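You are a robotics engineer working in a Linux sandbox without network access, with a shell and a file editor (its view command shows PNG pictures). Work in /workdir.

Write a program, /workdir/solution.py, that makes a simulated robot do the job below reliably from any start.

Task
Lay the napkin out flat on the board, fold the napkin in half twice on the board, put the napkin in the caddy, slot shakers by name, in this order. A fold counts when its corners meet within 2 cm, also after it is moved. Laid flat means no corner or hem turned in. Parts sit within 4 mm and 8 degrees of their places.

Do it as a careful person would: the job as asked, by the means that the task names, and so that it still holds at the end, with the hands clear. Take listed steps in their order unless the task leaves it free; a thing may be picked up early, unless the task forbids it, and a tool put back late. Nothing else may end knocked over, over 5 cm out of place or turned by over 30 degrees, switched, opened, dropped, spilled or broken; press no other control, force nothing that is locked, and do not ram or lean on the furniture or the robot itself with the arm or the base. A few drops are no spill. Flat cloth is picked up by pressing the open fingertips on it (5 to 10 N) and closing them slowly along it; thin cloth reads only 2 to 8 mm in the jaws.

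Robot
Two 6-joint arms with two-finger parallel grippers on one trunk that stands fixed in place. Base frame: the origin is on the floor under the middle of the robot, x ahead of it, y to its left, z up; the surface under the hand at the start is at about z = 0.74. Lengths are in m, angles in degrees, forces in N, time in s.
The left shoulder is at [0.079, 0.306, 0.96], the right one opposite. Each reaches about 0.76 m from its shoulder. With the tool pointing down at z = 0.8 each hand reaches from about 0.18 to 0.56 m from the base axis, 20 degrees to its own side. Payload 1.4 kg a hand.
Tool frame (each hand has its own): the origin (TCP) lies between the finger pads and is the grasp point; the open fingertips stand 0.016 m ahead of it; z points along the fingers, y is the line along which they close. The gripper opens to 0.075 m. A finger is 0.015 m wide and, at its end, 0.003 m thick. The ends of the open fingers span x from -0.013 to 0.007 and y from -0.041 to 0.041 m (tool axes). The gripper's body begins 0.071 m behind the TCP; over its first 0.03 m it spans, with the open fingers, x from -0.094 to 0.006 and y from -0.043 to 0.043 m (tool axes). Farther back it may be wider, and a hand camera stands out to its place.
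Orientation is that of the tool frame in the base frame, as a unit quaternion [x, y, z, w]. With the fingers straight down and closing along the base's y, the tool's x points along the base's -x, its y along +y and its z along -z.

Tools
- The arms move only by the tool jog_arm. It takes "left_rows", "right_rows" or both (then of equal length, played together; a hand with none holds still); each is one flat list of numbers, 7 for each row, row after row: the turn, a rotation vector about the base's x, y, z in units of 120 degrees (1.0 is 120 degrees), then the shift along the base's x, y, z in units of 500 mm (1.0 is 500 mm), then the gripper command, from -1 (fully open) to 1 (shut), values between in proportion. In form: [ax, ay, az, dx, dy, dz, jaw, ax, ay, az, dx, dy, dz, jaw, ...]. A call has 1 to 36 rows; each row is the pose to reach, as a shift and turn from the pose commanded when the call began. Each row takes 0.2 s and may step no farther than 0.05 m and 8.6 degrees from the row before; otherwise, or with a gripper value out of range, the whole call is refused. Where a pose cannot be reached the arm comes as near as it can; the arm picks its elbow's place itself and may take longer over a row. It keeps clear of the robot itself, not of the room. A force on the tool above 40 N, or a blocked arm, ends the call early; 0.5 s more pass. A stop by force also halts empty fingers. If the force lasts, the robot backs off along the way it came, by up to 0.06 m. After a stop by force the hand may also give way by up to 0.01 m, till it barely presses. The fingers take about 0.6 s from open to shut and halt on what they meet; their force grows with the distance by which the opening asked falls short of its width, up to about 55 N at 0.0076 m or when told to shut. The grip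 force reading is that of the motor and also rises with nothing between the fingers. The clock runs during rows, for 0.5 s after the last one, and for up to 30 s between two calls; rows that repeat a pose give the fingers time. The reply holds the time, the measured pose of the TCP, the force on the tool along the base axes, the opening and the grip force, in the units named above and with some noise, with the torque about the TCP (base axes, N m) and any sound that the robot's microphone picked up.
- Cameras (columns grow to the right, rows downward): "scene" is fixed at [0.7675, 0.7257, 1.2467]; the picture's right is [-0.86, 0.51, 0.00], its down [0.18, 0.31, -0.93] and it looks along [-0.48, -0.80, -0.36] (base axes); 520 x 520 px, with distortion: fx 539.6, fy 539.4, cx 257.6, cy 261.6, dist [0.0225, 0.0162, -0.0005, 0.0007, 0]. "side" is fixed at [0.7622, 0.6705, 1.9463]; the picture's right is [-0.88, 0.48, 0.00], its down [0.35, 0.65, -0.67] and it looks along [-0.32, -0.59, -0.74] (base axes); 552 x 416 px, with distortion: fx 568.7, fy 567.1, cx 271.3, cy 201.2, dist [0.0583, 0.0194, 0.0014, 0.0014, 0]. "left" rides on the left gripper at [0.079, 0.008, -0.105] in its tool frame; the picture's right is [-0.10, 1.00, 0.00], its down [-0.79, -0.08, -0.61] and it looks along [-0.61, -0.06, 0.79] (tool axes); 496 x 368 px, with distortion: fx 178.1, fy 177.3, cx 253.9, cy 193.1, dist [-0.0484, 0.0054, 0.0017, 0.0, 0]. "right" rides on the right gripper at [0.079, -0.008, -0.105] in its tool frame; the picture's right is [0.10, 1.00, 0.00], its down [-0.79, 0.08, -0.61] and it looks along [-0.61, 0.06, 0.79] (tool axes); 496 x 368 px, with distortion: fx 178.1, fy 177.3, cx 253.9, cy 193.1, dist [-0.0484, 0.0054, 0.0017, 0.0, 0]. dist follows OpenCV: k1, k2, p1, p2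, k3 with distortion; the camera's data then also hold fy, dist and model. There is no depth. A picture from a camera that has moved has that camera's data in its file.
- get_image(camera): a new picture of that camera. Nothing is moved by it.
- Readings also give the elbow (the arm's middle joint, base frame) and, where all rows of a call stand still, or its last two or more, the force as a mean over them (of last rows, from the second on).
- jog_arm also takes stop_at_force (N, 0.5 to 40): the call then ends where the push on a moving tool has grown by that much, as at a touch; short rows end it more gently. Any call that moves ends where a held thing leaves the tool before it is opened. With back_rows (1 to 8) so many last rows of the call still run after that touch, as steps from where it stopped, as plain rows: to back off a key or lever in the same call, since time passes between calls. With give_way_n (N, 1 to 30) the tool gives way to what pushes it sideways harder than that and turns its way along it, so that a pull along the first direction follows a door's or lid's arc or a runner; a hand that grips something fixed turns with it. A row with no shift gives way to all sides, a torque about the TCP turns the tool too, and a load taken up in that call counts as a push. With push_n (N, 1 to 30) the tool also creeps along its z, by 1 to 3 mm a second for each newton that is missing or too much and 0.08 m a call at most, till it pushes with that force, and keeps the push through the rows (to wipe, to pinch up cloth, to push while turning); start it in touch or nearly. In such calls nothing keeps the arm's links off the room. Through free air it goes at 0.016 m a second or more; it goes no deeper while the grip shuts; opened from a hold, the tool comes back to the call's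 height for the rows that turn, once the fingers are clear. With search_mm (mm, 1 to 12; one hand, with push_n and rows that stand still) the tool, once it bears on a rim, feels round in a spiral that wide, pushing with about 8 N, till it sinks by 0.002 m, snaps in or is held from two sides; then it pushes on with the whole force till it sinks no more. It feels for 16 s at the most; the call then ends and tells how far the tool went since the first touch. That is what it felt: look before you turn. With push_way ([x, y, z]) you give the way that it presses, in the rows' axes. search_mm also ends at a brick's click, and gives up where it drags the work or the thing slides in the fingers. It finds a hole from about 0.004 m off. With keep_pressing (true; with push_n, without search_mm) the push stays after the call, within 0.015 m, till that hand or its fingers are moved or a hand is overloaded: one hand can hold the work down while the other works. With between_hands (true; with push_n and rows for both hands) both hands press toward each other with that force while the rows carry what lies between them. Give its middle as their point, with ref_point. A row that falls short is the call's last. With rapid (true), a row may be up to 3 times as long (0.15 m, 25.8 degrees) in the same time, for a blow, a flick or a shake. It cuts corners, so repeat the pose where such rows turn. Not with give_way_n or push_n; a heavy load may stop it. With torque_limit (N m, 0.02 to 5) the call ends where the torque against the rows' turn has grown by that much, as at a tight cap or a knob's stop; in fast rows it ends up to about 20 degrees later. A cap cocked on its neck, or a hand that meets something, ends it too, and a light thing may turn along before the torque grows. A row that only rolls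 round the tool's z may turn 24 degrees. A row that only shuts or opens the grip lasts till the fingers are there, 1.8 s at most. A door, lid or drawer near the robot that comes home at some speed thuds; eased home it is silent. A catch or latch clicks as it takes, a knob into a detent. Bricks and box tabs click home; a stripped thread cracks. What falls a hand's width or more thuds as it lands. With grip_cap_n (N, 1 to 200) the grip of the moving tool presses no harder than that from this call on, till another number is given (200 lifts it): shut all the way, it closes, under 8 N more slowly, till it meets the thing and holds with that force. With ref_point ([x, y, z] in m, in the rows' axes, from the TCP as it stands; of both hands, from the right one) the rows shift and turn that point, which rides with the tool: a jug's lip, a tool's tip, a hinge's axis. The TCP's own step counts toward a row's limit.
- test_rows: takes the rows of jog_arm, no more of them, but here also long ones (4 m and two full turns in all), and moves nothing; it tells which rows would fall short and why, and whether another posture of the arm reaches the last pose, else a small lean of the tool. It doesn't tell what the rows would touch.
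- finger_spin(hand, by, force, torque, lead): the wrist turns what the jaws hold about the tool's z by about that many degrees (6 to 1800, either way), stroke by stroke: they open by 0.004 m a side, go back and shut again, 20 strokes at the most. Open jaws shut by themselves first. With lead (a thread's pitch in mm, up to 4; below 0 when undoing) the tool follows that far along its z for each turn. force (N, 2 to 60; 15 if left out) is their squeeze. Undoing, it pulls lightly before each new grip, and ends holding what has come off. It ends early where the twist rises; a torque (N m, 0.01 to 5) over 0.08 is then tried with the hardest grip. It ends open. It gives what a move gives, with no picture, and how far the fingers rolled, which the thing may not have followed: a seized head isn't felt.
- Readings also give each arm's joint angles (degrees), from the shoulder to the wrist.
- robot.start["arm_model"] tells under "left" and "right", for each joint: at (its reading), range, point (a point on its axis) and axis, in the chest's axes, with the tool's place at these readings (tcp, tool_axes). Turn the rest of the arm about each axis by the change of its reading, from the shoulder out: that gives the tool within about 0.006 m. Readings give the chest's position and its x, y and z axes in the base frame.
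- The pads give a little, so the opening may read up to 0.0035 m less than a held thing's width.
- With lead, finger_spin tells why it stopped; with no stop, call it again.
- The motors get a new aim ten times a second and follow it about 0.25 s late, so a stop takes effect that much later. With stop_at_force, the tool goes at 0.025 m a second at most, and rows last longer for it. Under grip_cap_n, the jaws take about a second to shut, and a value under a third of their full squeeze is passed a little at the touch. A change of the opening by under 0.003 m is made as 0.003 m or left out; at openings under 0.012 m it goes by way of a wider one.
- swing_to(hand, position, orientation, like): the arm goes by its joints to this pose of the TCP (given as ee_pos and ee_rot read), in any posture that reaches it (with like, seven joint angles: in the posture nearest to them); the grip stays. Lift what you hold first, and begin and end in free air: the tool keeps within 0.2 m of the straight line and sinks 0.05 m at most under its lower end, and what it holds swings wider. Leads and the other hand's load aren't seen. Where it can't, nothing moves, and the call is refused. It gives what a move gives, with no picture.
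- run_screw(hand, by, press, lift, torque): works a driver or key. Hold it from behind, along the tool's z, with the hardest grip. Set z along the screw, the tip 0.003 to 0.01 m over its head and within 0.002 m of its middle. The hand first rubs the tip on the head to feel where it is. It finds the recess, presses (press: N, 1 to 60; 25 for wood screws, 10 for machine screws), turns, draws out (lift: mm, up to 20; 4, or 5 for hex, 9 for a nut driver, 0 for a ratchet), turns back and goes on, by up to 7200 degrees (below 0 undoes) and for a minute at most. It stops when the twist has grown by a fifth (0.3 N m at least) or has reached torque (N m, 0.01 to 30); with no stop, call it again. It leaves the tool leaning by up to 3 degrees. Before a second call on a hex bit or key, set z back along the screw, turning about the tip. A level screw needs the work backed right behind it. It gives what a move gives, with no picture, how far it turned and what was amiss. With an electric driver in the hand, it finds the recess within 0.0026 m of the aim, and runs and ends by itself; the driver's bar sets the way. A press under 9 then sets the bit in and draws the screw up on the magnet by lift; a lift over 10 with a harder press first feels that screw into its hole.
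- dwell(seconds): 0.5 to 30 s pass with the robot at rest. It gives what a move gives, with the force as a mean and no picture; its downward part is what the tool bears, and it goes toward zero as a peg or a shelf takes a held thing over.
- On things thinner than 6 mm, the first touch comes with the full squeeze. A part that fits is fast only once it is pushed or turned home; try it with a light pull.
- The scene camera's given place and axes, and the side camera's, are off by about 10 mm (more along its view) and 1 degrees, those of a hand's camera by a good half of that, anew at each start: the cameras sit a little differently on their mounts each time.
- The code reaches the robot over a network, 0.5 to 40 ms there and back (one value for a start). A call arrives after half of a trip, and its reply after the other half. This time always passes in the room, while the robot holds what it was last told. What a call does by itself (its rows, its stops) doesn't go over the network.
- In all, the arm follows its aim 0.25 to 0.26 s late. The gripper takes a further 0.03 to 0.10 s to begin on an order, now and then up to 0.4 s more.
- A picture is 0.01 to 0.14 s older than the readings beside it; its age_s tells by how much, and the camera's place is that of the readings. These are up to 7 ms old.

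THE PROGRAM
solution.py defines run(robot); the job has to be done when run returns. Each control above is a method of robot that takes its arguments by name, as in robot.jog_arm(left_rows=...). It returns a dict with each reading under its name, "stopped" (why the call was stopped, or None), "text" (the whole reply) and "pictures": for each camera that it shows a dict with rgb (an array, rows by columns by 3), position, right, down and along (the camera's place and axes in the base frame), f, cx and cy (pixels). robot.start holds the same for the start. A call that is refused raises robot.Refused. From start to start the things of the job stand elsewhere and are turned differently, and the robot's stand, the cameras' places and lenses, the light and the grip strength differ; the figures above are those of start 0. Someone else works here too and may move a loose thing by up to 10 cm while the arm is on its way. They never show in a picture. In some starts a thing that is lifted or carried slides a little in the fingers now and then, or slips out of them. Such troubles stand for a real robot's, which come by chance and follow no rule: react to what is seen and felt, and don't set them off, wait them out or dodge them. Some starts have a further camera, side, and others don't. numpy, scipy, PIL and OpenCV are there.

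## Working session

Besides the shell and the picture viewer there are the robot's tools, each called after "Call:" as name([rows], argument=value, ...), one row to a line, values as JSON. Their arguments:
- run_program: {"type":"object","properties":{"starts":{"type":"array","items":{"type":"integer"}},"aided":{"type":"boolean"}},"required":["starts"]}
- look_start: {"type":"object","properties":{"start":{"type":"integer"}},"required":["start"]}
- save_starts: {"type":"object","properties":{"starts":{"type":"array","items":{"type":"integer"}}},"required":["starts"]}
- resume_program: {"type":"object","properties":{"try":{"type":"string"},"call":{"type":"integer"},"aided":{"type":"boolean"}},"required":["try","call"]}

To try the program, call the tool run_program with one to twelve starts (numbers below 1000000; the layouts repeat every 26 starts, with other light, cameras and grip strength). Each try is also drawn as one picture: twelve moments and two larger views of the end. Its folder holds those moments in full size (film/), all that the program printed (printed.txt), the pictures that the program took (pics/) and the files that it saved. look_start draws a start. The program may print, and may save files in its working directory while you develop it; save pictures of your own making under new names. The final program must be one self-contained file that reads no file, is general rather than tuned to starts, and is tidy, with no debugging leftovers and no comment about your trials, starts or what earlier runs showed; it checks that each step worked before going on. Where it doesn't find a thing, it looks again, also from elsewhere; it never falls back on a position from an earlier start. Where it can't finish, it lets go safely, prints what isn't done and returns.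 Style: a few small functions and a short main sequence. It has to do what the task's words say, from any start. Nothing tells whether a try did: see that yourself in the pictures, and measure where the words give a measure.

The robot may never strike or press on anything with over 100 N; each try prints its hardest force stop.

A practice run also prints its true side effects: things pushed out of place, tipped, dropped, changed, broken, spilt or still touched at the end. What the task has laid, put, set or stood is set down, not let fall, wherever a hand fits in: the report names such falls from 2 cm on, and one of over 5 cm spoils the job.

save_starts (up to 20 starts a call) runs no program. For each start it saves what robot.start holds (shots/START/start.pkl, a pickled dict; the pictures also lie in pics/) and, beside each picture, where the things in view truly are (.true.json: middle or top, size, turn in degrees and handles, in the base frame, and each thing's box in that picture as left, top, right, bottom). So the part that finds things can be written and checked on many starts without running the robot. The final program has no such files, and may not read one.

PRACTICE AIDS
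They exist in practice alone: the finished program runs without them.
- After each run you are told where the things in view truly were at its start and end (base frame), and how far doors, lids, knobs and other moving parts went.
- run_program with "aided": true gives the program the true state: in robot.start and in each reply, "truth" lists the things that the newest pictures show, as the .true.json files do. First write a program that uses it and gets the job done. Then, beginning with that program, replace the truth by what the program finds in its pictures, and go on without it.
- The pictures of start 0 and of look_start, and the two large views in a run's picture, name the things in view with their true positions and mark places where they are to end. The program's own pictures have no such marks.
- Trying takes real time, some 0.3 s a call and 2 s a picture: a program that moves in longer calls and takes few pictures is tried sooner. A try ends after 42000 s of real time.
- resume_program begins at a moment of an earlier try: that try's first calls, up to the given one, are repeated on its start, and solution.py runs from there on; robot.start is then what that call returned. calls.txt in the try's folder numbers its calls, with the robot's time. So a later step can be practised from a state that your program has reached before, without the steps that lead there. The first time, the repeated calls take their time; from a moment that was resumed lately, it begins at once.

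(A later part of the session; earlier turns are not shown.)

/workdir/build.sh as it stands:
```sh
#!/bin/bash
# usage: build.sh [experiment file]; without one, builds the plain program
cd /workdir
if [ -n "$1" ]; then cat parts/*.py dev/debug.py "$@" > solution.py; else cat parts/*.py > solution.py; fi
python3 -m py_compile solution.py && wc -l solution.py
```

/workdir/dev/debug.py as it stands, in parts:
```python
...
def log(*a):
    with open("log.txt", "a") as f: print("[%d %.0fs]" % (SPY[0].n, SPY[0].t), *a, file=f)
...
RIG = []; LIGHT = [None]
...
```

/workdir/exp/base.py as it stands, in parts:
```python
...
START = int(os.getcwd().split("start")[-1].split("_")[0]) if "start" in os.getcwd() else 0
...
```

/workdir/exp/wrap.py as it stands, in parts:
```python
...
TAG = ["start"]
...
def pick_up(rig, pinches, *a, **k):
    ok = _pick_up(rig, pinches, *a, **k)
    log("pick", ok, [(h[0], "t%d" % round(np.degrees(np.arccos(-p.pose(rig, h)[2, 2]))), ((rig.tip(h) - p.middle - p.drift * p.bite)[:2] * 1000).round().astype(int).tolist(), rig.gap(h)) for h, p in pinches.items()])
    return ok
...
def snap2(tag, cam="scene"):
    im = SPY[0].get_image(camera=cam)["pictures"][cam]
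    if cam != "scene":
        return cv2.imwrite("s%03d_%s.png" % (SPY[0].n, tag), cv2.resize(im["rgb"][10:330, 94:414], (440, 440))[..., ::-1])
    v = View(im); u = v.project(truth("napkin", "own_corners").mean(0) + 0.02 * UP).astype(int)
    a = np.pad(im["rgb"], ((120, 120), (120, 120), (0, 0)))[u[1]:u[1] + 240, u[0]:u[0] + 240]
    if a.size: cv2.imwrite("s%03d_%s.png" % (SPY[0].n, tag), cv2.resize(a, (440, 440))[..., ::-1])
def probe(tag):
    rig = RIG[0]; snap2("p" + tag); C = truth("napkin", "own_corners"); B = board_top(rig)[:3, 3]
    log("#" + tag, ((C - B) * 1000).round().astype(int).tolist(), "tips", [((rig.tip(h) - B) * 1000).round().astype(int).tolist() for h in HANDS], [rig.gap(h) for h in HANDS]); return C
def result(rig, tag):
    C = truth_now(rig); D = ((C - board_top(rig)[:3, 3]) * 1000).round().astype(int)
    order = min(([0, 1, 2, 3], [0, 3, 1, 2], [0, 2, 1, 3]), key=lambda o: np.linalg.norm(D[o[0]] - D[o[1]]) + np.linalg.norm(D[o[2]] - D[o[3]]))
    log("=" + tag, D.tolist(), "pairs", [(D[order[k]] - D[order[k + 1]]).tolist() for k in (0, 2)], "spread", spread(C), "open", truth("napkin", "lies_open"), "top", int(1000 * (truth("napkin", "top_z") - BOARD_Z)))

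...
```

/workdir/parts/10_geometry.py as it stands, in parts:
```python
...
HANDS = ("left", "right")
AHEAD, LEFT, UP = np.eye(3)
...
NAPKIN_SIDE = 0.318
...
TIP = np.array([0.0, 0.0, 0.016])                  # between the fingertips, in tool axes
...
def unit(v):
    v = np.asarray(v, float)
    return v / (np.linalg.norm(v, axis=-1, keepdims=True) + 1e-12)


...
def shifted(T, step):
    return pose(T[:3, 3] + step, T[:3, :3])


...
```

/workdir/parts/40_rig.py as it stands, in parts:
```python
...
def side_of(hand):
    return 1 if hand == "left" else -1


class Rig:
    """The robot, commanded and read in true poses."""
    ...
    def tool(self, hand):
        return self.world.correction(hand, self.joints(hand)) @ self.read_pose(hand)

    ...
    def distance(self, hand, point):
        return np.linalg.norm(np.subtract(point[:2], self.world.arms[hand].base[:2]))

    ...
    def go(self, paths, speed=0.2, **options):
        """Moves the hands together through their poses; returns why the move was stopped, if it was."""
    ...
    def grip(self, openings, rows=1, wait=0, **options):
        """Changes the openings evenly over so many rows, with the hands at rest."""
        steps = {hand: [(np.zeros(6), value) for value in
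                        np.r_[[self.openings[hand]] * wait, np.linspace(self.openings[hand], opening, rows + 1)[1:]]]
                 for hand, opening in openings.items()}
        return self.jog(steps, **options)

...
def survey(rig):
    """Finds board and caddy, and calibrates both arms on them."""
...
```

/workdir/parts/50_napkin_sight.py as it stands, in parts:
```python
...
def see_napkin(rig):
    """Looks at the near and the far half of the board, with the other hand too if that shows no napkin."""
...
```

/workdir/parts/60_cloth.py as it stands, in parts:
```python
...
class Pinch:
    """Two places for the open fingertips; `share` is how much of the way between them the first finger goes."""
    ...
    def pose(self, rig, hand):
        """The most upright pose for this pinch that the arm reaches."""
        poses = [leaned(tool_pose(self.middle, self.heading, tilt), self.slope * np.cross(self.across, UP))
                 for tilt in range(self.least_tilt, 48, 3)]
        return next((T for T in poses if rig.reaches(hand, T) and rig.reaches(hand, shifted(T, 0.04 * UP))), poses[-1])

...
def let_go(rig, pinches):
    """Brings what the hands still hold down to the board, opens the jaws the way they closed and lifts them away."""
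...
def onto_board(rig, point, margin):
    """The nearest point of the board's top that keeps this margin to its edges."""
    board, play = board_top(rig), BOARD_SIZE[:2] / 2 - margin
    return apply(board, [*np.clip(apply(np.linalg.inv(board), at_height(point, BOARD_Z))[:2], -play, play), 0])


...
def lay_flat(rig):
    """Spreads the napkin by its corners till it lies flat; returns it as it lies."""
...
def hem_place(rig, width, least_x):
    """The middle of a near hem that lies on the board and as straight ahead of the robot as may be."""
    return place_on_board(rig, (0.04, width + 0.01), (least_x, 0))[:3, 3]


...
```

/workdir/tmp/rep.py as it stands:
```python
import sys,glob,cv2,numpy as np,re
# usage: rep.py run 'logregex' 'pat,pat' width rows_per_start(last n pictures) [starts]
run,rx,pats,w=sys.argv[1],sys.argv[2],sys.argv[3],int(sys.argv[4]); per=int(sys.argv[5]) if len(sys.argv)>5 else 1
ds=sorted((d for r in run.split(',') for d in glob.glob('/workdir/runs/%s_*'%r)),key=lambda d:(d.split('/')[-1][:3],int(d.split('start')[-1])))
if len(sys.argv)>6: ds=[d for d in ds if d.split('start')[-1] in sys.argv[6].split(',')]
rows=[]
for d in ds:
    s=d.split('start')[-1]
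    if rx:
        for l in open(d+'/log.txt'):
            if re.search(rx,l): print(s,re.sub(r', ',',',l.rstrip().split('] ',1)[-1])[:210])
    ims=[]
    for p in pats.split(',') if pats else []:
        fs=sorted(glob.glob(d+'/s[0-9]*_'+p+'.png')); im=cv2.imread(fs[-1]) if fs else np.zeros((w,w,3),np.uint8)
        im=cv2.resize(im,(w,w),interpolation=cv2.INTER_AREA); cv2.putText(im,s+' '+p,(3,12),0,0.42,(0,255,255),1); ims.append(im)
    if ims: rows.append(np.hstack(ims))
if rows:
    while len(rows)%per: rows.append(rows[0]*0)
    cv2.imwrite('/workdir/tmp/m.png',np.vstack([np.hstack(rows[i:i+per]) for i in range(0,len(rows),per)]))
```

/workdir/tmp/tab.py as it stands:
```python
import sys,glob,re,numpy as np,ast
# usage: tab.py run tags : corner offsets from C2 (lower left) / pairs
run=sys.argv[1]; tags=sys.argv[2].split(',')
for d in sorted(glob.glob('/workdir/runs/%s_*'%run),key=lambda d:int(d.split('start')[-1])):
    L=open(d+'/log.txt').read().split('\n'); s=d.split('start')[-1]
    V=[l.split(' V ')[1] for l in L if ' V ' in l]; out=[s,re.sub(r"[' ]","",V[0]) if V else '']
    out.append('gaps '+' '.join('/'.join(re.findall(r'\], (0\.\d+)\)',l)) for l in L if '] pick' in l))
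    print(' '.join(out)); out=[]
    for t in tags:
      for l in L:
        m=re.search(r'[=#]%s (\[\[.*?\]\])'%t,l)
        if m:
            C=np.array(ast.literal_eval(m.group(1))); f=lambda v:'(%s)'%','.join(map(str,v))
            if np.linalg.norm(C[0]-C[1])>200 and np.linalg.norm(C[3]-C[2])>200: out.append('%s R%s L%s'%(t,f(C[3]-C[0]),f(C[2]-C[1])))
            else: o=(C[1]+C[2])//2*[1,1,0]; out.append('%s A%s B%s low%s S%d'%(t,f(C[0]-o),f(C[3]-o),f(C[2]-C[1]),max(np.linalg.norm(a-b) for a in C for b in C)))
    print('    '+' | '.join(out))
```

View /workdir/tmp/m.png

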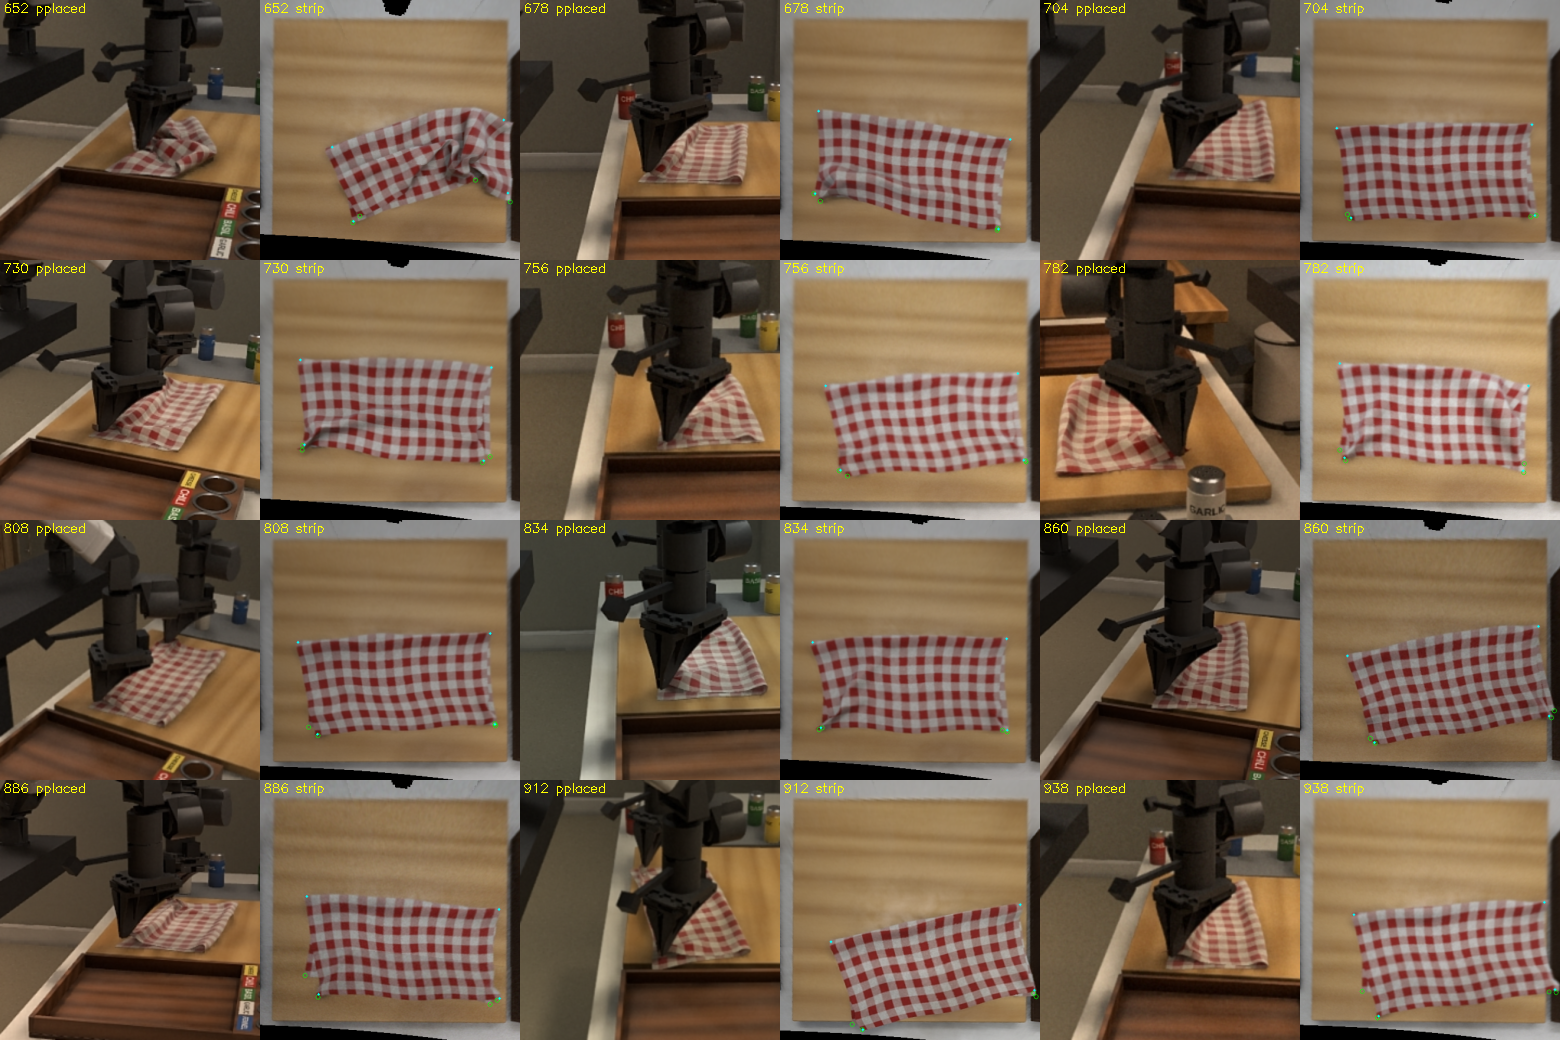

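```bash
cd /workdir; cat > exp/p8.py <<'EOF'
def lay_over(rig, pinches, way, goal, V):
    """goal: where the middle between the hands ends"""
    bite = max(p.bite for p in pinches.values()); L = NAPKIN_SIDE / 2 - bite / 2; extra = V.get("extra", 0.05); h = V.get("h", 0.01)
    middle = np.mean([p.middle for p in pinches.values()], axis=0)
    R = {hand: rig.tool(hand)[:3, :3] for hand in pinches}
    def P(hand, at):
        p = pinches[hand].middle - middle
        return pose(at + p + V.get("pull", 0) * unit(p) - R[hand] @ TIP, R[hand])
    land = goal - (L + extra) * way
    rig.go({hand: [P(hand, at) for at in (middle + 0.08 * UP, middle + (L + 0.03) * UP, land - 0.03 * way + (L + 0.035) * UP)] for hand in pinches}, 0.1)
    if V.get("dwell"): rig.grip(dict.fromkeys(pinches, 0.0), rows=5)
    probe("top" + TAG[0][-1])
    steps = [(0, L), (0.07, L - 0.045), (L + 0.005, 0.025), (L + 0.02, h + 0.002), (L + extra, h)]
    rig.go({hand: [P(hand, land + s * way + z * UP) for s, z in steps] for hand in pinches}, V.get("speed", 0.12)); probe("down" + TAG[0][-1])
    rig.grip(dict.fromkeys(pinches, 0.02), rows=3)
    rig.go({hand: [shifted(rig.tool(hand), s * way + z * UP) for s, z in ((0.012, 0.008), (0.04, 0.018), (0.045, 0.05))] for hand in pinches}, 0.08)
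def fold_a(rig, n, V):
    TAG[0] = "fold1"; C = n.corners; bite = V.get("bite", 0.05); sign = V.get("sign", -1)
    mids = {"left": (C[0] + C[1]) / 2, "right": (C[2] + C[3]) / 2}; across = unit(mids["left"] - mids["right"]); along = np.cross(across, UP)
    pinches = {}
    for hand, m in mids.items():
        m = m - side_of(hand) * V.get("inset", 0.025) * across; pinches[hand] = Pinch(m - bite / 2 * along, m + bite / 2 * along, -90 * side_of(hand))
    if not pick_up(rig, pinches): return let_go(rig, pinches)
    probe("held1"); snap2("held1", "right")
    near = hem_place(rig, NAPKIN_SIDE, 0.27) + 0.01 * AHEAD
    lay_over(rig, pinches, sign * along, near + (0.18 if sign > 0 else 0.03) * along, V)
def fold_b(rig, n, V):
    TAG[0] = "fold2"; C = n.corners; bite = V.get("bite2", 0.06); sign = V.get("sign", -1)
    near, far = (C[1] + C[2]) / 2, (C[0] + C[3]) / 2; along = unit(C[1] - C[2] + C[0] - C[3]); inward = np.cross(along, UP); f = V.get("f", 0.42)
    centre = (near + far) / 2 + (f - 0.5) * sign * ((far - near) @ inward) * inward
    goal = onto_board(rig, centre - 0.12 * along, 0.05)
    hand = min(HANDS, key=lambda hand: max(rig.distance(hand, p) for p in (centre + 0.06 * along, goal)))
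    pinches = {hand: Pinch(centre - bite / 2 * along, centre + bite / 2 * along, 0)}
    if not pick_up(rig, pinches): return let_go(rig, pinches)
    probe("held2"); snap2("held2", hand)
    lay_over(rig, pinches, -along, goal, dict(V, pull=0))
VARIANTS = [dict(), dict(sign=1), dict(bite=0.035, bite2=0.07), dict(sign=1, bite=0.035, bite2=0.07), dict(inset=0.05, f=0.5), dict(sign=1, inset=0.05, f=0.5),
            dict(inset=0.012, pull=0.003), dict(sign=1, inset=0.012, pull=-0.005, f=0.35), dict(extra=0.09, dwell=1, f=0.35), dict(sign=1, extra=0.07, dwell=1), dict(speed=0.22, bite=0.07), dict(sign=1, speed=0.06)]
def experiment(robot):
    V = VARIANTS[(START // 26 - 1) % len(VARIANTS)]; log("V", V); CAP[0] = 160
    rig = Rig(robot); survey(rig); RIG[:] = [rig]
    n = lay_flat(rig); log("FLAT"); CAP[0] = 260
    fold_a(rig, n, V); TAG[0] = "strip"; n = see_napkin(rig); result(rig, "strip")
    fold_b(rig, n, V); TAG[0] = "square"; n = see_napkin(rig); result(rig, "square")
EOF
./build.sh exp/base.py exp/wrap.py exp/p8.py; python3 -c "print([2+26*k for k in range(37,49)])"
```

```text
1556 solution.py
[964, 990, 1016, 1042, 1068, 1094, 1120, 1146, 1172, 1198, 1224, 1250]
```

Call:
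run_program(starts=[964,990,1016,1042,1068,1094,1120,1146,1172,1198,1224,1250], aided=true)

```text
start 964: the program ran to its end; ended at 165 s after 107 calls; force stops 0; side effects: none; picture: runs/098_start964/film.png
truly, at the start (base frame, m): napkin middle [0.481, 0.127, 0.775], its own corners [[0.637, 0.094, 0.763], [0.554, 0.27, 0.763], [0.365, 0.101, 0.765], [0.424, -0.023, 0.763]], 45% lying open; board top [0.515, 0.082, 0.762], turned -90.0 degrees; caddy top [0.453, -0.27, 0.746], turned -90.0 degrees; cheese shaker middle [0.625, 0.341, 0.788], turned 95.0 degrees; chili shaker middle [0.319, 0.401, 0.778], turned -155.0 degrees; basil shaker middle [0.598, 0.429, 0.788], turned 10.0 degrees; garlic shaker middle [0.419, 0.372, 0.788], turned -5.0 degrees; fennel shaker middle [0.486, 0.45, 0.788], turned 114.0 degrees; board middle [0.515, 0.082, 0.751], turned -90.0 degrees; shaker stand middle [0.518, 0.405, 0.753], turned -88.0 degrees; caddy middle [0.489, -0.27, 0.755], turned -90.0 degrees
truly, at the end (base frame, m): napkin middle [0.486, 0.015, 0.767], its own corners [[0.585, 0.067, 0.763], [0.569, 0.073, 0.765], [0.549, 0.113, 0.768], [0.567, 0.082, 0.763]], 30% lying open; board top [0.515, 0.082, 0.762], turned -90.0 degrees; caddy top [0.453, -0.27, 0.746], turned -90.0 degrees; cheese shaker middle [0.625, 0.341, 0.788], turned 95.0 degrees; chili shaker middle [0.319, 0.401, 0.778], turned -155.0 degrees; basil shaker middle [0.598, 0.429, 0.788], turned 10.0 degrees; garlic shaker middle [0.419, 0.372, 0.788], turned -5.0 degrees; fennel shaker middle [0.486, 0.45, 0.788], turned 114.0 degrees; board middle [0.515, 0.082, 0.751], turned -90.0 degrees; shaker stand middle [0.518, 0.405, 0.753], turned -88.0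 degrees; caddy middle [0.489, -0.27, 0.755], turned -90.0 degrees

start 990: the program ran to its end; ended at 172 s after 108 calls; force stops 0; side effects: none; picture: runs/098_start990/film.png
truly, at the start (base frame, m): napkin middle [0.481, 0.127, 0.775], its own corners [[0.637, 0.094, 0.763], [0.554, 0.27, 0.763], [0.365, 0.101, 0.765], [0.424, -0.023, 0.763]], 45% lying open; board top [0.515, 0.082, 0.762], turned -90.0 degrees; caddy top [0.453, -0.27, 0.746], turned -90.0 degrees; cheese shaker middle [0.625, 0.341, 0.788], turned 95.0 degrees; chili shaker middle [0.319, 0.401, 0.778], turned -155.0 degrees; basil shaker middle [0.598, 0.429, 0.788], turned 10.0 degrees; garlic shaker middle [0.419, 0.372, 0.788], turned -5.0 degrees; fennel shaker middle [0.486, 0.45, 0.788], turned 114.0 degrees; board middle [0.515, 0.082, 0.751], turned -90.0 degrees; shaker stand middle [0.518, 0.405, 0.753], turned -88.0 degrees; caddy middle [0.489, -0.27, 0.755], turned -90.0 degrees
truly, at the end (base frame, m): napkin middle [0.498, 0.019, 0.768], its own corners [[0.448, 0.107, 0.763], [0.445, 0.107, 0.764], [0.418, 0.113, 0.763], [0.414, 0.073, 0.763]], 28% lying open; board top [0.515, 0.082, 0.762], turned -90.0 degrees; caddy top [0.453, -0.27, 0.746], turned -90.0 degrees; cheese shaker middle [0.625, 0.341, 0.788], turned 95.0 degrees; chili shaker middle [0.319, 0.401, 0.778], turned -155.0 degrees; basil shaker middle [0.598, 0.429, 0.788], turned 10.0 degrees; garlic shaker middle [0.419, 0.372, 0.788], turned -5.0 degrees; fennel shaker middle [0.486, 0.45, 0.788], turned 114.0 degrees; board middle [0.515, 0.082, 0.751], turned -90.0 degrees; shaker stand middle [0.518, 0.405, 0.753], turned -88.0 degrees; caddy middle [0.489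, -0.27, 0.755], turned -90.0 degrees

start 1016: the program ran to its end; ended at 175 s after 112 calls; force stops 0; side effects: none; picture: runs/098_start1016/film.png
truly, at the start (base frame, m): napkin middle [0.481, 0.127, 0.775], its own corners [[0.637, 0.094, 0.763], [0.554, 0.27, 0.763], [0.365, 0.101, 0.765], [0.424, -0.023, 0.763]], 45% lying open; board top [0.515, 0.082, 0.762], turned -90.0 degrees; caddy top [0.453, -0.27, 0.746], turned -90.0 degrees; cheese shaker middle [0.625, 0.341, 0.788], turned 95.0 degrees; chili shaker middle [0.319, 0.401, 0.778], turned -155.0 degrees; basil shaker middle [0.598, 0.429, 0.788], turned 10.0 degrees; garlic shaker middle [0.419, 0.372, 0.788], turned -5.0 degrees; fennel shaker middle [0.486, 0.45, 0.788], turned 114.0 degrees; board middle [0.515, 0.082, 0.751], turned -90.0 degrees; shaker stand middle [0.518, 0.405, 0.753], turned -88.0 degrees; caddy middle [0.489, -0.27, 0.755], turned -90.0 degrees
truly, at the end (base frame, m): napkin middle [0.488, 0.003, 0.768], its own corners [[0.569, 0.067, 0.763], [0.576, 0.047, 0.764], [0.557, 0.092, 0.764], [0.561, 0.093, 0.763]], 27% lying open; board top [0.515, 0.082, 0.762], turned -90.0 degrees; caddy top [0.453, -0.27, 0.746], turned -90.0 degrees; cheese shaker middle [0.625, 0.341, 0.788], turned 95.0 degrees; chili shaker middle [0.319, 0.401, 0.778], turned -155.0 degrees; basil shaker middle [0.598, 0.429, 0.788], turned 10.0 degrees; garlic shaker middle [0.419, 0.372, 0.788], turned -5.0 degrees; fennel shaker middle [0.486, 0.45, 0.788], turned 114.0 degrees; board middle [0.515, 0.082, 0.751], turned -90.0 degrees; shaker stand middle [0.518, 0.405, 0.753], turned -88.0 degrees; caddy middle [0.489, -0.27, 0.755], turned -90.0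 degrees

start 1042: the program ran to its end; ended at 161 s after 113 calls; force stops 0; side effects: none; picture: runs/098_start1042/film.png
truly, at the start (base frame, m): napkin middle [0.481, 0.127, 0.775], its own corners [[0.637, 0.095, 0.763], [0.554, 0.27, 0.763], [0.365, 0.101, 0.765], [0.424, -0.023, 0.763]], 45% lying open; board top [0.515, 0.082, 0.762], turned -90.0 degrees; caddy top [0.453, -0.27, 0.746], turned -90.0 degrees; cheese shaker middle [0.625, 0.342, 0.788], turned 95.0 degrees; chili shaker middle [0.319, 0.401, 0.778], turned -155.0 degrees; basil shaker middle [0.598, 0.429, 0.788], turned 10.0 degrees; garlic shaker middle [0.419, 0.372, 0.788], turned -5.0 degrees; fennel shaker middle [0.486, 0.45, 0.788], turned 114.0 degrees; board middle [0.515, 0.082, 0.751], turned -90.0 degrees; caddy middle [0.489, -0.27, 0.755], turned -90.0 degrees; shaker stand middle [0.518, 0.405, 0.753], turned -88.0 degrees
truly, at the end (base frame, m): napkin middle [0.495, 0.0, 0.766], its own corners [[0.422, 0.085, 0.763], [0.434, 0.085, 0.766], [0.413, 0.075, 0.763], [0.415, 0.065, 0.763]], 27% lying open; board top [0.515, 0.082, 0.762], turned -90.0 degrees; caddy top [0.453, -0.27, 0.746], turned -90.0 degrees; cheese shaker middle [0.625, 0.342, 0.788], turned 95.0 degrees; chili shaker middle [0.319, 0.401, 0.778], turned -155.0 degrees; basil shaker middle [0.598, 0.429, 0.788], turned 10.0 degrees; garlic shaker middle [0.419, 0.372, 0.788], turned -5.0 degrees; fennel shaker middle [0.486, 0.45, 0.788], turned 114.0 degrees; board middle [0.515, 0.082, 0.751], turned -90.0 degrees; shaker stand middle [0.518, 0.405, 0.753], turned -88.0 degrees; caddy middle [0.489, -0.27, 0.755], turned -90.0 degrees

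start 1068: the program ran to its end; ended at 167 s after 114 calls; force stops 0; side effects: none; picture: runs/098_start1068/film.png
truly, at the start (base frame, m): napkin middle [0.481, 0.127, 0.775], its own corners [[0.637, 0.094, 0.763], [0.554, 0.27, 0.763], [0.365, 0.101, 0.765], [0.424, -0.023, 0.763]], 45% lying open; board top [0.515, 0.082, 0.762], turned -90.0 degrees; caddy top [0.453, -0.27, 0.746], turned -90.0 degrees; cheese shaker middle [0.625, 0.341, 0.788], turned 95.0 degrees; chili shaker middle [0.319, 0.401, 0.778], turned -155.0 degrees; basil shaker middle [0.598, 0.429, 0.788], turned 10.0 degrees; garlic shaker middle [0.419, 0.372, 0.788], turned -5.0 degrees; fennel shaker middle [0.486, 0.45, 0.788], turned 114.0 degrees; board middle [0.515, 0.082, 0.751], turned -90.0 degrees; shaker stand middle [0.518, 0.405, 0.753], turned -88.0 degrees; caddy middle [0.489, -0.27, 0.755], turned -90.0 degrees
truly, at the end (base frame, m): napkin middle [0.47, 0.014, 0.766], its own corners [[0.549, 0.071, 0.763], [0.553, 0.076, 0.765], [0.534, 0.123, 0.768], [0.549, 0.07, 0.764]], 30% lying open; board top [0.515, 0.082, 0.762], turned -90.0 degrees; caddy top [0.453, -0.27, 0.746], turned -90.0 degrees; cheese shaker middle [0.625, 0.341, 0.788], turned 95.0 degrees; chili shaker middle [0.319, 0.401, 0.778], turned -155.0 degrees; basil shaker middle [0.598, 0.429, 0.788], turned 10.0 degrees; garlic shaker middle [0.419, 0.372, 0.788], turned -5.0 degrees; fennel shaker middle [0.486, 0.45, 0.788], turned 114.0 degrees; board middle [0.515, 0.082, 0.751], turned -90.0 degrees; shaker stand middle [0.518, 0.405, 0.753], turned -88.0 degrees; caddy middle [0.489, -0.27, 0.755], turned -90.0 degrees

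start 1094: the program ran to its end; ended at 164 s after 109 calls; force stops 0; side effects: none; picture: runs/098_start1094/film.png
truly, at the start (base frame, m): napkin middle [0.481, 0.127, 0.775], its own corners [[0.637, 0.094, 0.763], [0.554, 0.27, 0.763], [0.365, 0.101, 0.765], [0.424, -0.023, 0.763]], 45% lying open; board top [0.515, 0.082, 0.762], turned -90.0 degrees; caddy top [0.453, -0.27, 0.746], turned -90.0 degrees; cheese shaker middle [0.625, 0.341, 0.788], turned 95.0 degrees; chili shaker middle [0.319, 0.401, 0.778], turned -155.0 degrees; basil shaker middle [0.598, 0.429, 0.788], turned 10.0 degrees; garlic shaker middle [0.419, 0.372, 0.788], turned -5.0 degrees; fennel shaker middle [0.486, 0.45, 0.788], turned 114.0 degrees; board middle [0.515, 0.082, 0.751], turned -90.0 degrees; shaker stand middle [0.518, 0.405, 0.753], turned -88.0 degrees; caddy middle [0.489, -0.27, 0.755], turned -90.0 degrees
truly, at the end (base frame, m): napkin middle [0.506, 0.007, 0.765], its own corners [[0.446, 0.101, 0.763], [0.444, 0.099, 0.763], [0.447, 0.101, 0.763], [0.43, 0.067, 0.763]], 28% lying open; board top [0.515, 0.082, 0.762], turned -90.0 degrees; caddy top [0.453, -0.27, 0.746], turned -90.0 degrees; cheese shaker middle [0.625, 0.341, 0.788], turned 95.0 degrees; chili shaker middle [0.319, 0.401, 0.778], turned -155.0 degrees; basil shaker middle [0.598, 0.429, 0.788], turned 10.0 degrees; garlic shaker middle [0.419, 0.372, 0.788], turned -5.0 degrees; fennel shaker middle [0.486, 0.45, 0.788], turned 114.0 degrees; board middle [0.515, 0.082, 0.751], turned -90.0 degrees; shaker stand middle [0.518, 0.405, 0.753], turned -88.0 degrees; caddy middle [0.489, -0.27, 0.755], turned -90.0 degrees

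start 1120: the program ran to its end; ended at 176 s after 106 calls; force stops 0; side effects: none; picture: runs/098_start1120/film.png
truly, at the start (base frame, m): napkin middle [0.481, 0.127, 0.775], its own corners [[0.637, 0.095, 0.763], [0.554, 0.27, 0.763], [0.365, 0.101, 0.765], [0.424, -0.023, 0.763]], 45% lying open; board top [0.515, 0.082, 0.762], turned -90.0 degrees; caddy top [0.453, -0.27, 0.746], turned -90.0 degrees; cheese shaker middle [0.625, 0.342, 0.788], turned 95.0 degrees; chili shaker middle [0.319, 0.401, 0.778], turned -155.0 degrees; basil shaker middle [0.598, 0.429, 0.788], turned 10.0 degrees; garlic shaker middle [0.419, 0.372, 0.788], turned -5.0 degrees; fennel shaker middle [0.486, 0.45, 0.788], turned 114.0 degrees; board middle [0.515, 0.082, 0.751], turned -90.0 degrees; shaker stand middle [0.518, 0.405, 0.753], turned -88.0 degrees; caddy middle [0.489, -0.27, 0.755], turned -90.0 degrees
truly, at the end (base frame, m): napkin middle [0.48, 0.011, 0.766], its own corners [[0.562, 0.068, 0.763], [0.559, 0.074, 0.765], [0.548, 0.107, 0.767], [0.563, 0.077, 0.763]], 30% lying open; board top [0.515, 0.082, 0.762], turned -90.0 degrees; caddy top [0.453, -0.27, 0.746], turned -90.0 degrees; cheese shaker middle [0.625, 0.342, 0.788], turned 95.0 degrees; chili shaker middle [0.319, 0.401, 0.778], turned -155.0 degrees; basil shaker middle [0.598, 0.429, 0.788], turned 10.0 degrees; garlic shaker middle [0.419, 0.372, 0.788], turned -5.0 degrees; fennel shaker middle [0.486, 0.45, 0.788], turned 114.0 degrees; board middle [0.515, 0.082, 0.751], turned -90.0 degrees; shaker stand middle [0.518, 0.405, 0.753], turned -88.0 degrees; caddy middle [0.489, -0.27, 0.755], turned -90.0 degrees

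start 1146: the program ran to its end; ended at 164 s after 112 calls; force stops 0; side effects: none; picture: runs/098_start1146/film.png
truly, at the start (base frame, m): napkin middle [0.481, 0.127, 0.775], its own corners [[0.637, 0.095, 0.763], [0.554, 0.27, 0.763], [0.365, 0.101, 0.765], [0.424, -0.023, 0.763]], 45% lying open; board top [0.515, 0.082, 0.762], turned -90.0 degrees; caddy top [0.453, -0.27, 0.746], turned -90.0 degrees; cheese shaker middle [0.625, 0.342, 0.788], turned 95.0 degrees; chili shaker middle [0.319, 0.401, 0.778], turned -155.0 degrees; basil shaker middle [0.598, 0.429, 0.788], turned 10.0 degrees; garlic shaker middle [0.419, 0.372, 0.788], turned -5.0 degrees; fennel shaker middle [0.486, 0.45, 0.788], turned 114.0 degrees; board middle [0.515, 0.082, 0.751], turned -90.0 degrees; caddy middle [0.489, -0.27, 0.755], turned -90.0 degrees; shaker stand middle [0.518, 0.405, 0.753], turned -88.0 degrees
truly, at the end (base frame, m): napkin middle [0.487, 0.009, 0.767], its own corners [[0.419, 0.097, 0.763], [0.422, 0.096, 0.764], [0.406, 0.092, 0.763], [0.404, 0.056, 0.763]], 28% lying open; board top [0.515, 0.082, 0.762], turned -90.0 degrees; caddy top [0.453, -0.27, 0.746], turned -90.0 degrees; cheese shaker middle [0.625, 0.342, 0.788], turned 95.0 degrees; chili shaker middle [0.319, 0.401, 0.778], turned -155.0 degrees; basil shaker middle [0.598, 0.429, 0.788], turned 10.0 degrees; garlic shaker middle [0.419, 0.372, 0.788], turned -5.0 degrees; fennel shaker middle [0.486, 0.45, 0.788], turned 114.0 degrees; board middle [0.515, 0.082, 0.751], turned -90.0 degrees; shaker stand middle [0.518, 0.405, 0.753], turned -88.0 degrees; caddy middle [0.489, -0.27, 0.755], turned -90.0 degrees

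start 1172: the program ran to its end; ended at 166 s after 114 calls; force stops 0; side effects: none; picture: runs/098_start1172/film.png
truly, at the start (base frame, m): napkin middle [0.481, 0.127, 0.775], its own corners [[0.637, 0.095, 0.763], [0.554, 0.27, 0.763], [0.365, 0.101, 0.765], [0.424, -0.023, 0.763]], 45% lying open; board top [0.515, 0.082, 0.762], turned -90.0 degrees; caddy top [0.453, -0.27, 0.746], turned -90.0 degrees; cheese shaker middle [0.625, 0.342, 0.788], turned 95.0 degrees; chili shaker middle [0.319, 0.401, 0.778], turned -155.0 degrees; basil shaker middle [0.598, 0.429, 0.788], turned 10.0 degrees; garlic shaker middle [0.419, 0.372, 0.788], turned -5.0 degrees; fennel shaker middle [0.486, 0.45, 0.788], turned 114.0 degrees; board middle [0.515, 0.082, 0.751], turned -90.0 degrees; caddy middle [0.489, -0.27, 0.755], turned -90.0 degrees; shaker stand middle [0.518, 0.405, 0.753], turned -88.0 degrees
truly, at the end (base frame, m): napkin middle [0.493, 0.029, 0.774], its own corners [[0.558, 0.099, 0.763], [0.553, 0.084, 0.764], [0.537, 0.163, 0.765], [0.534, -0.076, 0.785]], 26% lying open; board top [0.515, 0.082, 0.762], turned -90.0 degrees; caddy top [0.453, -0.27, 0.746], turned -90.0 degrees; cheese shaker middle [0.625, 0.342, 0.788], turned 95.0 degrees; chili shaker middle [0.319, 0.401, 0.778], turned -155.0 degrees; basil shaker middle [0.598, 0.429, 0.788], turned 10.0 degrees; garlic shaker middle [0.419, 0.372, 0.788], turned -5.0 degrees; fennel shaker middle [0.486, 0.45, 0.788], turned 114.0 degrees; board middle [0.515, 0.082, 0.751], turned -90.0 degrees; shaker stand middle [0.518, 0.405, 0.753], turned -88.0 degrees; caddy middle [0.489, -0.27, 0.755], turned -90.0 degrees

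start 1198: the program ran to its end; ended at 171 s after 109 calls; force stops 0; side effects: none; picture: runs/098_start1198/film.png
truly, at the start (base frame, m): napkin middle [0.481, 0.127, 0.775], its own corners [[0.637, 0.095, 0.763], [0.554, 0.27, 0.763], [0.365, 0.101, 0.765], [0.424, -0.023, 0.763]], 45% lying open; board top [0.515, 0.082, 0.762], turned -90.0 degrees; caddy top [0.453, -0.27, 0.746], turned -90.0 degrees; cheese shaker middle [0.625, 0.342, 0.788], turned 95.0 degrees; chili shaker middle [0.319, 0.401, 0.778], turned -155.0 degrees; basil shaker middle [0.598, 0.429, 0.788], turned 10.0 degrees; garlic shaker middle [0.419, 0.372, 0.788], turned -5.0 degrees; fennel shaker middle [0.486, 0.45, 0.788], turned 114.0 degrees; board middle [0.515, 0.082, 0.751], turned -90.0 degrees; shaker stand middle [0.518, 0.405, 0.753], turned -88.0 degrees; caddy middle [0.489, -0.27, 0.755], turned -90.0 degrees
truly, at the end (base frame, m): napkin middle [0.488, 0.023, 0.773], its own corners [[0.437, 0.07, 0.763], [0.477, 0.103, 0.764], [0.379, 0.074, 0.763], [0.436, 0.08, 0.763]], 25% lying open; board top [0.515, 0.082, 0.762], turned -90.0 degrees; caddy top [0.453, -0.27, 0.746], turned -90.0 degrees; cheese shaker middle [0.625, 0.342, 0.788], turned 95.0 degrees; chili shaker middle [0.319, 0.401, 0.778], turned -155.0 degrees; basil shaker middle [0.598, 0.429, 0.788], turned 10.0 degrees; garlic shaker middle [0.419, 0.372, 0.788], turned -5.0 degrees; fennel shaker middle [0.486, 0.45, 0.788], turned 114.0 degrees; board middle [0.515, 0.082, 0.751], turned -90.0 degrees; shaker stand middle [0.518, 0.405, 0.753], turned -88.0 degrees; caddy middle [0.489, -0.27, 0.755], turned -90.0 degrees

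start 1224: the program ran to its end; ended at 160 s after 103 calls; force stops 0; side effects: none; picture: runs/098_start1224/film.png
truly, at the start (base frame, m): napkin middle [0.481, 0.127, 0.775], its own corners [[0.637, 0.094, 0.763], [0.554, 0.27, 0.763], [0.365, 0.101, 0.765], [0.424, -0.023, 0.763]], 45% lying open; board top [0.515, 0.082, 0.762], turned -90.0 degrees; caddy top [0.453, -0.27, 0.746], turned -90.0 degrees; cheese shaker middle [0.625, 0.341, 0.788], turned 95.0 degrees; chili shaker middle [0.319, 0.401, 0.778], turned -155.0 degrees; basil shaker middle [0.598, 0.429, 0.788], turned 10.0 degrees; garlic shaker middle [0.419, 0.372, 0.788], turned -5.0 degrees; fennel shaker middle [0.486, 0.45, 0.788], turned 114.0 degrees; board middle [0.515, 0.082, 0.751], turned -90.0 degrees; caddy middle [0.489, -0.27, 0.755], turned -90.0 degrees; shaker stand middle [0.518, 0.405, 0.753], turned -88.0 degrees
truly, at the end (base frame, m): napkin middle [0.502, 0.188, 0.763], its own corners [[0.652, 0.048, 0.763], [0.659, 0.324, 0.741], [0.369, 0.283, 0.746], [0.35, 0.04, 0.763]], 82% lying open; board top [0.515, 0.082, 0.762], turned -90.0 degrees; caddy top [0.453, -0.27, 0.746], turned -90.0 degrees; cheese shaker middle [0.625, 0.341, 0.788], turned 95.0 degrees; chili shaker middle [0.319, 0.401, 0.778], turned -155.0 degrees; basil shaker middle [0.598, 0.429, 0.788], turned 10.0 degrees; garlic shaker middle [0.419, 0.372, 0.788], turned -5.0 degrees; fennel shaker middle [0.486, 0.45, 0.788], turned 114.0 degrees; board middle [0.515, 0.082, 0.751], turned -90.0 degrees; shaker stand middle [0.518, 0.405, 0.753], turned -88.0 degrees; caddy middle [0.489, -0.27, 0.755], turned -90.0 degrees

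start 1250: the program ran to its end; ended at 163 s after 102 calls; force stops 0; side effects: none; picture: runs/098_start1250/film.png
truly, at the start (base frame, m): napkin middle [0.481, 0.127, 0.775], its own corners [[0.637, 0.094, 0.763], [0.554, 0.27, 0.763], [0.365, 0.101, 0.765], [0.424, -0.023, 0.763]], 45% lying open; board top [0.515, 0.082, 0.762], turned -90.0 degrees; caddy top [0.453, -0.27, 0.746], turned -90.0 degrees; cheese shaker middle [0.625, 0.341, 0.788], turned 95.0 degrees; chili shaker middle [0.319, 0.401, 0.778], turned -155.0 degrees; basil shaker middle [0.598, 0.429, 0.788], turned 10.0 degrees; garlic shaker middle [0.419, 0.372, 0.788], turned -5.0 degrees; fennel shaker middle [0.486, 0.45, 0.788], turned 114.0 degrees; board middle [0.515, 0.082, 0.751], turned -90.0 degrees; shaker stand middle [0.518, 0.405, 0.753], turned -88.0 degrees; caddy middle [0.489, -0.27, 0.755], turned -90.0 degrees
truly, at the end (base frame, m): napkin middle [0.498, 0.06, 0.763], its own corners [[0.659, -0.106, 0.763], [0.66, 0.211, 0.763], [0.345, 0.221, 0.763], [0.342, -0.097, 0.763]], 98% lying open; board top [0.515, 0.082, 0.762], turned -90.0 degrees; caddy top [0.453, -0.27, 0.746], turned -90.0 degrees; cheese shaker middle [0.625, 0.341, 0.788], turned 95.0 degrees; chili shaker middle [0.319, 0.401, 0.778], turned -155.0 degrees; basil shaker middle [0.598, 0.429, 0.788], turned 10.0 degrees; garlic shaker middle [0.419, 0.372, 0.788], turned -5.0 degrees; fennel shaker middle [0.486, 0.45, 0.788], turned 114.0 degrees; board middle [0.515, 0.082, 0.751], turned -90.0 degrees; shaker stand middle [0.518, 0.405, 0.753], turned -88.0 degrees; caddy middle [0.489, -0.27, 0.755], turned -90.0 degrees
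```

```bash
cd /workdir; python3 tmp/tab.py 098 top1,down1,strip,held2,top2,down2,square; python3 tmp/rep.py 098 '' 'ptop1,strip,ptop2,square' 200 2
```

```text
964 {} gaps 0.0022/0.0022 0.0022
    top1 R(-26,21,-18) L(-39,15,-6) | down1 R(-30,49,0) L(-9,21,5) | strip R(-29,48,0) L(-10,22,5) | held2 R(-50,20,0) L(-12,30,5) | top2 A(35,-32,31) B(1,-12,19) low(-21,3,-29) S63 | down2 A(26,-28,1) B(8,-13,1) low(-20,36,3) S58 | square A(26,-26,1) B(8,-11,1) low(-20,40,3) S58
990 {sign:1} gaps 0.002/0.002 0.0024
    top1 R(-14,14,-20) L(-80,2,7) | down1 R(-32,11,0) L(-23,14,0) | strip R(-31,14,0) L(-20,16,0) | held2 R(-29,23,0) L(-27,-1,0) | top2 A(14,-57,1) B(-3,-72,23) low(-10,31,-4) S90 | down2 A(16,-3,1) B(-18,-37,1) low(-26,7,-1) S48 | square A(17,-3,1) B(-17,-37,1) low(-27,6,-1) S48
1016 {bite:0.035,bite2:0.07} gaps 0.0018/0.0014 0.0066
    top1 R(-7,30,-27) L(-22,15,0) | down1 R(18,26,0) L(-4,24,1) | strip R(17,26,0) L(-4,25,1) | held2 R(1,-5,-1) L(-9,34,2) | top2 A(-1,-21,14) B(-1,-34,1) low(-8,-46,-37) S68 | down2 A(3,-3,1) B(-5,23,1) low(-21,45,0) S49 | square A(3,-2,1) B(-5,24,1) low(-19,45,0) S48
1042 {sign:1,bite:0.035,bite2:0.07} gaps 0.0016/0.0018 0.0071
    top1 R(-19,9,2) L(-6,6,-1) | down1 R(-5,9,1) L(-8,5,0) | strip R(-5,8,1) L(-9,6,0) | held2 R(-5,12,1) L(-9,4,0) | top2 A(-12,-17,1) B(-15,-12,13) low(-5,11,11) S27 | down2 A(-1,5,1) B(-9,-15,1) low(-21,-8,-3) S27 | square A(-1,5,1) B(-8,-15,1) low(-21,-10,-3) S27
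1068 {inset:0.05,f:0.5} gaps 0.0018/0.0018 0.0025
    top1 R(-6,30,-12) L(-10,24,-1) | down1 R(2,16,-1) L(-4,26,2) | strip R(16,21,-1) L(-3,26,3) | held2 R(14,18,0) L(-8,29,3) | top2 A(21,-29,19) B(24,-18,27) low(27,-71,-16) S77 | down2 A(6,-28,1) B(6,-29,2) low(-19,48,3) S55 | square A(6,-28,1) B(6,-29,2) low(-19,47,3) S55
1094 {sign:1,inset:0.05,f:0.5} gaps 0.0021/0.0018 0.0021
    top1 R(-11,30,-22) L(-19,27,29) | down1 R(-17,27,0) L(18,24,0) | strip R(-19,26,0) L(18,24,0) | held2 R(-14,33,0) L(9,8,0) | top2 A(-11,-18,1) B(-13,-1,24) low(5,-5,0) S28 | down2 A(-3,-1,1) B(-18,-35,1) low(8,6,1) S43 | square A(1,1,1) B(-15,-33,1) low(3,2,0) S38
1120 {inset:0.012,pull:0.003} gaps 0.0023/0.0023 0.0027
    top1 R(-71,22,-24) L(-19,17,-4) | down1 R(-22,40,-2) L(-4,22,3) | strip R(-22,40,-2) L(-4,22,3) | held2 R(-40,13,-10) L(-7,31,4) | top2 A(-6,-65,22) B(-13,-27,11) low(-4,-17,-22) S74 | down2 A(9,-21,1) B(10,-12,1) low(-10,33,2) S40 | square A(9,-22,1) B(10,-13,1) low(-11,33,2) S41
1146 {sign:1,inset:0.012,pull:-0.005,f:0.35} gaps 0.0018/0.0016 0.0022
    top1 R(-15,20,-11) L(0,18,1) | down1 R(-13,21,0) L(-5,17,0) | strip R(-10,18,0) L(-6,17,0) | held2 R(-13,29,0) L(-10,4,0) | top2 A(-5,1,13) B(-7,-11,37) low(7,1,-6) S29 | down2 A(2,0,1) B(-13,-41,1) low(-9,6,1) S44 | square A(5,3,1) B(-10,-38,1) low(-16,-4,-1) S43
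1172 {extra:0.09,dwell:1,f:0.35} gaps 0.0017/0.002 0.0078
    top1 R(-43,13,-13) L(-21,12,-5) | down1 R(-12,46,0) L(-12,16,2) | strip R(-14,46,0) L(-12,16,2) | held2 R(-22,34,-7) L(-12,34,2) | top2 A(6,-18,16) B(-14,-227,23) low(-13,27,-35) S241 | down2 A(13,-27,1) B(-15,-199,25) low(-16,82,0) S241 | square A(14,-24,1) B(-9,-199,23) low(-17,79,1) S239
1198 {sign:1,extra:0.07,dwell:1} gaps 0.002/0.0016 0.0024
    top1 R(-4,30,-30) L(-20,23,7) | down1 R(-50,30,0) L(-1,28,0) | strip R(-49,30,0) L(-2,28,0) | held2 R(-45,61,0) L(-18,10,0) | top2 A(5,-68,1) B(9,-31,12) low(-79,25,26) S98 | down2 A(8,-18,1) B(7,-8,1) low(-98,-27,-1) S101 | square A(9,-18,1) B(8,-8,1) low(-98,-29,-1) S102
1224 {speed:0.22,bite:0.07} gaps 
    
1250 {sign:1,speed:0.06} gaps 
    
```

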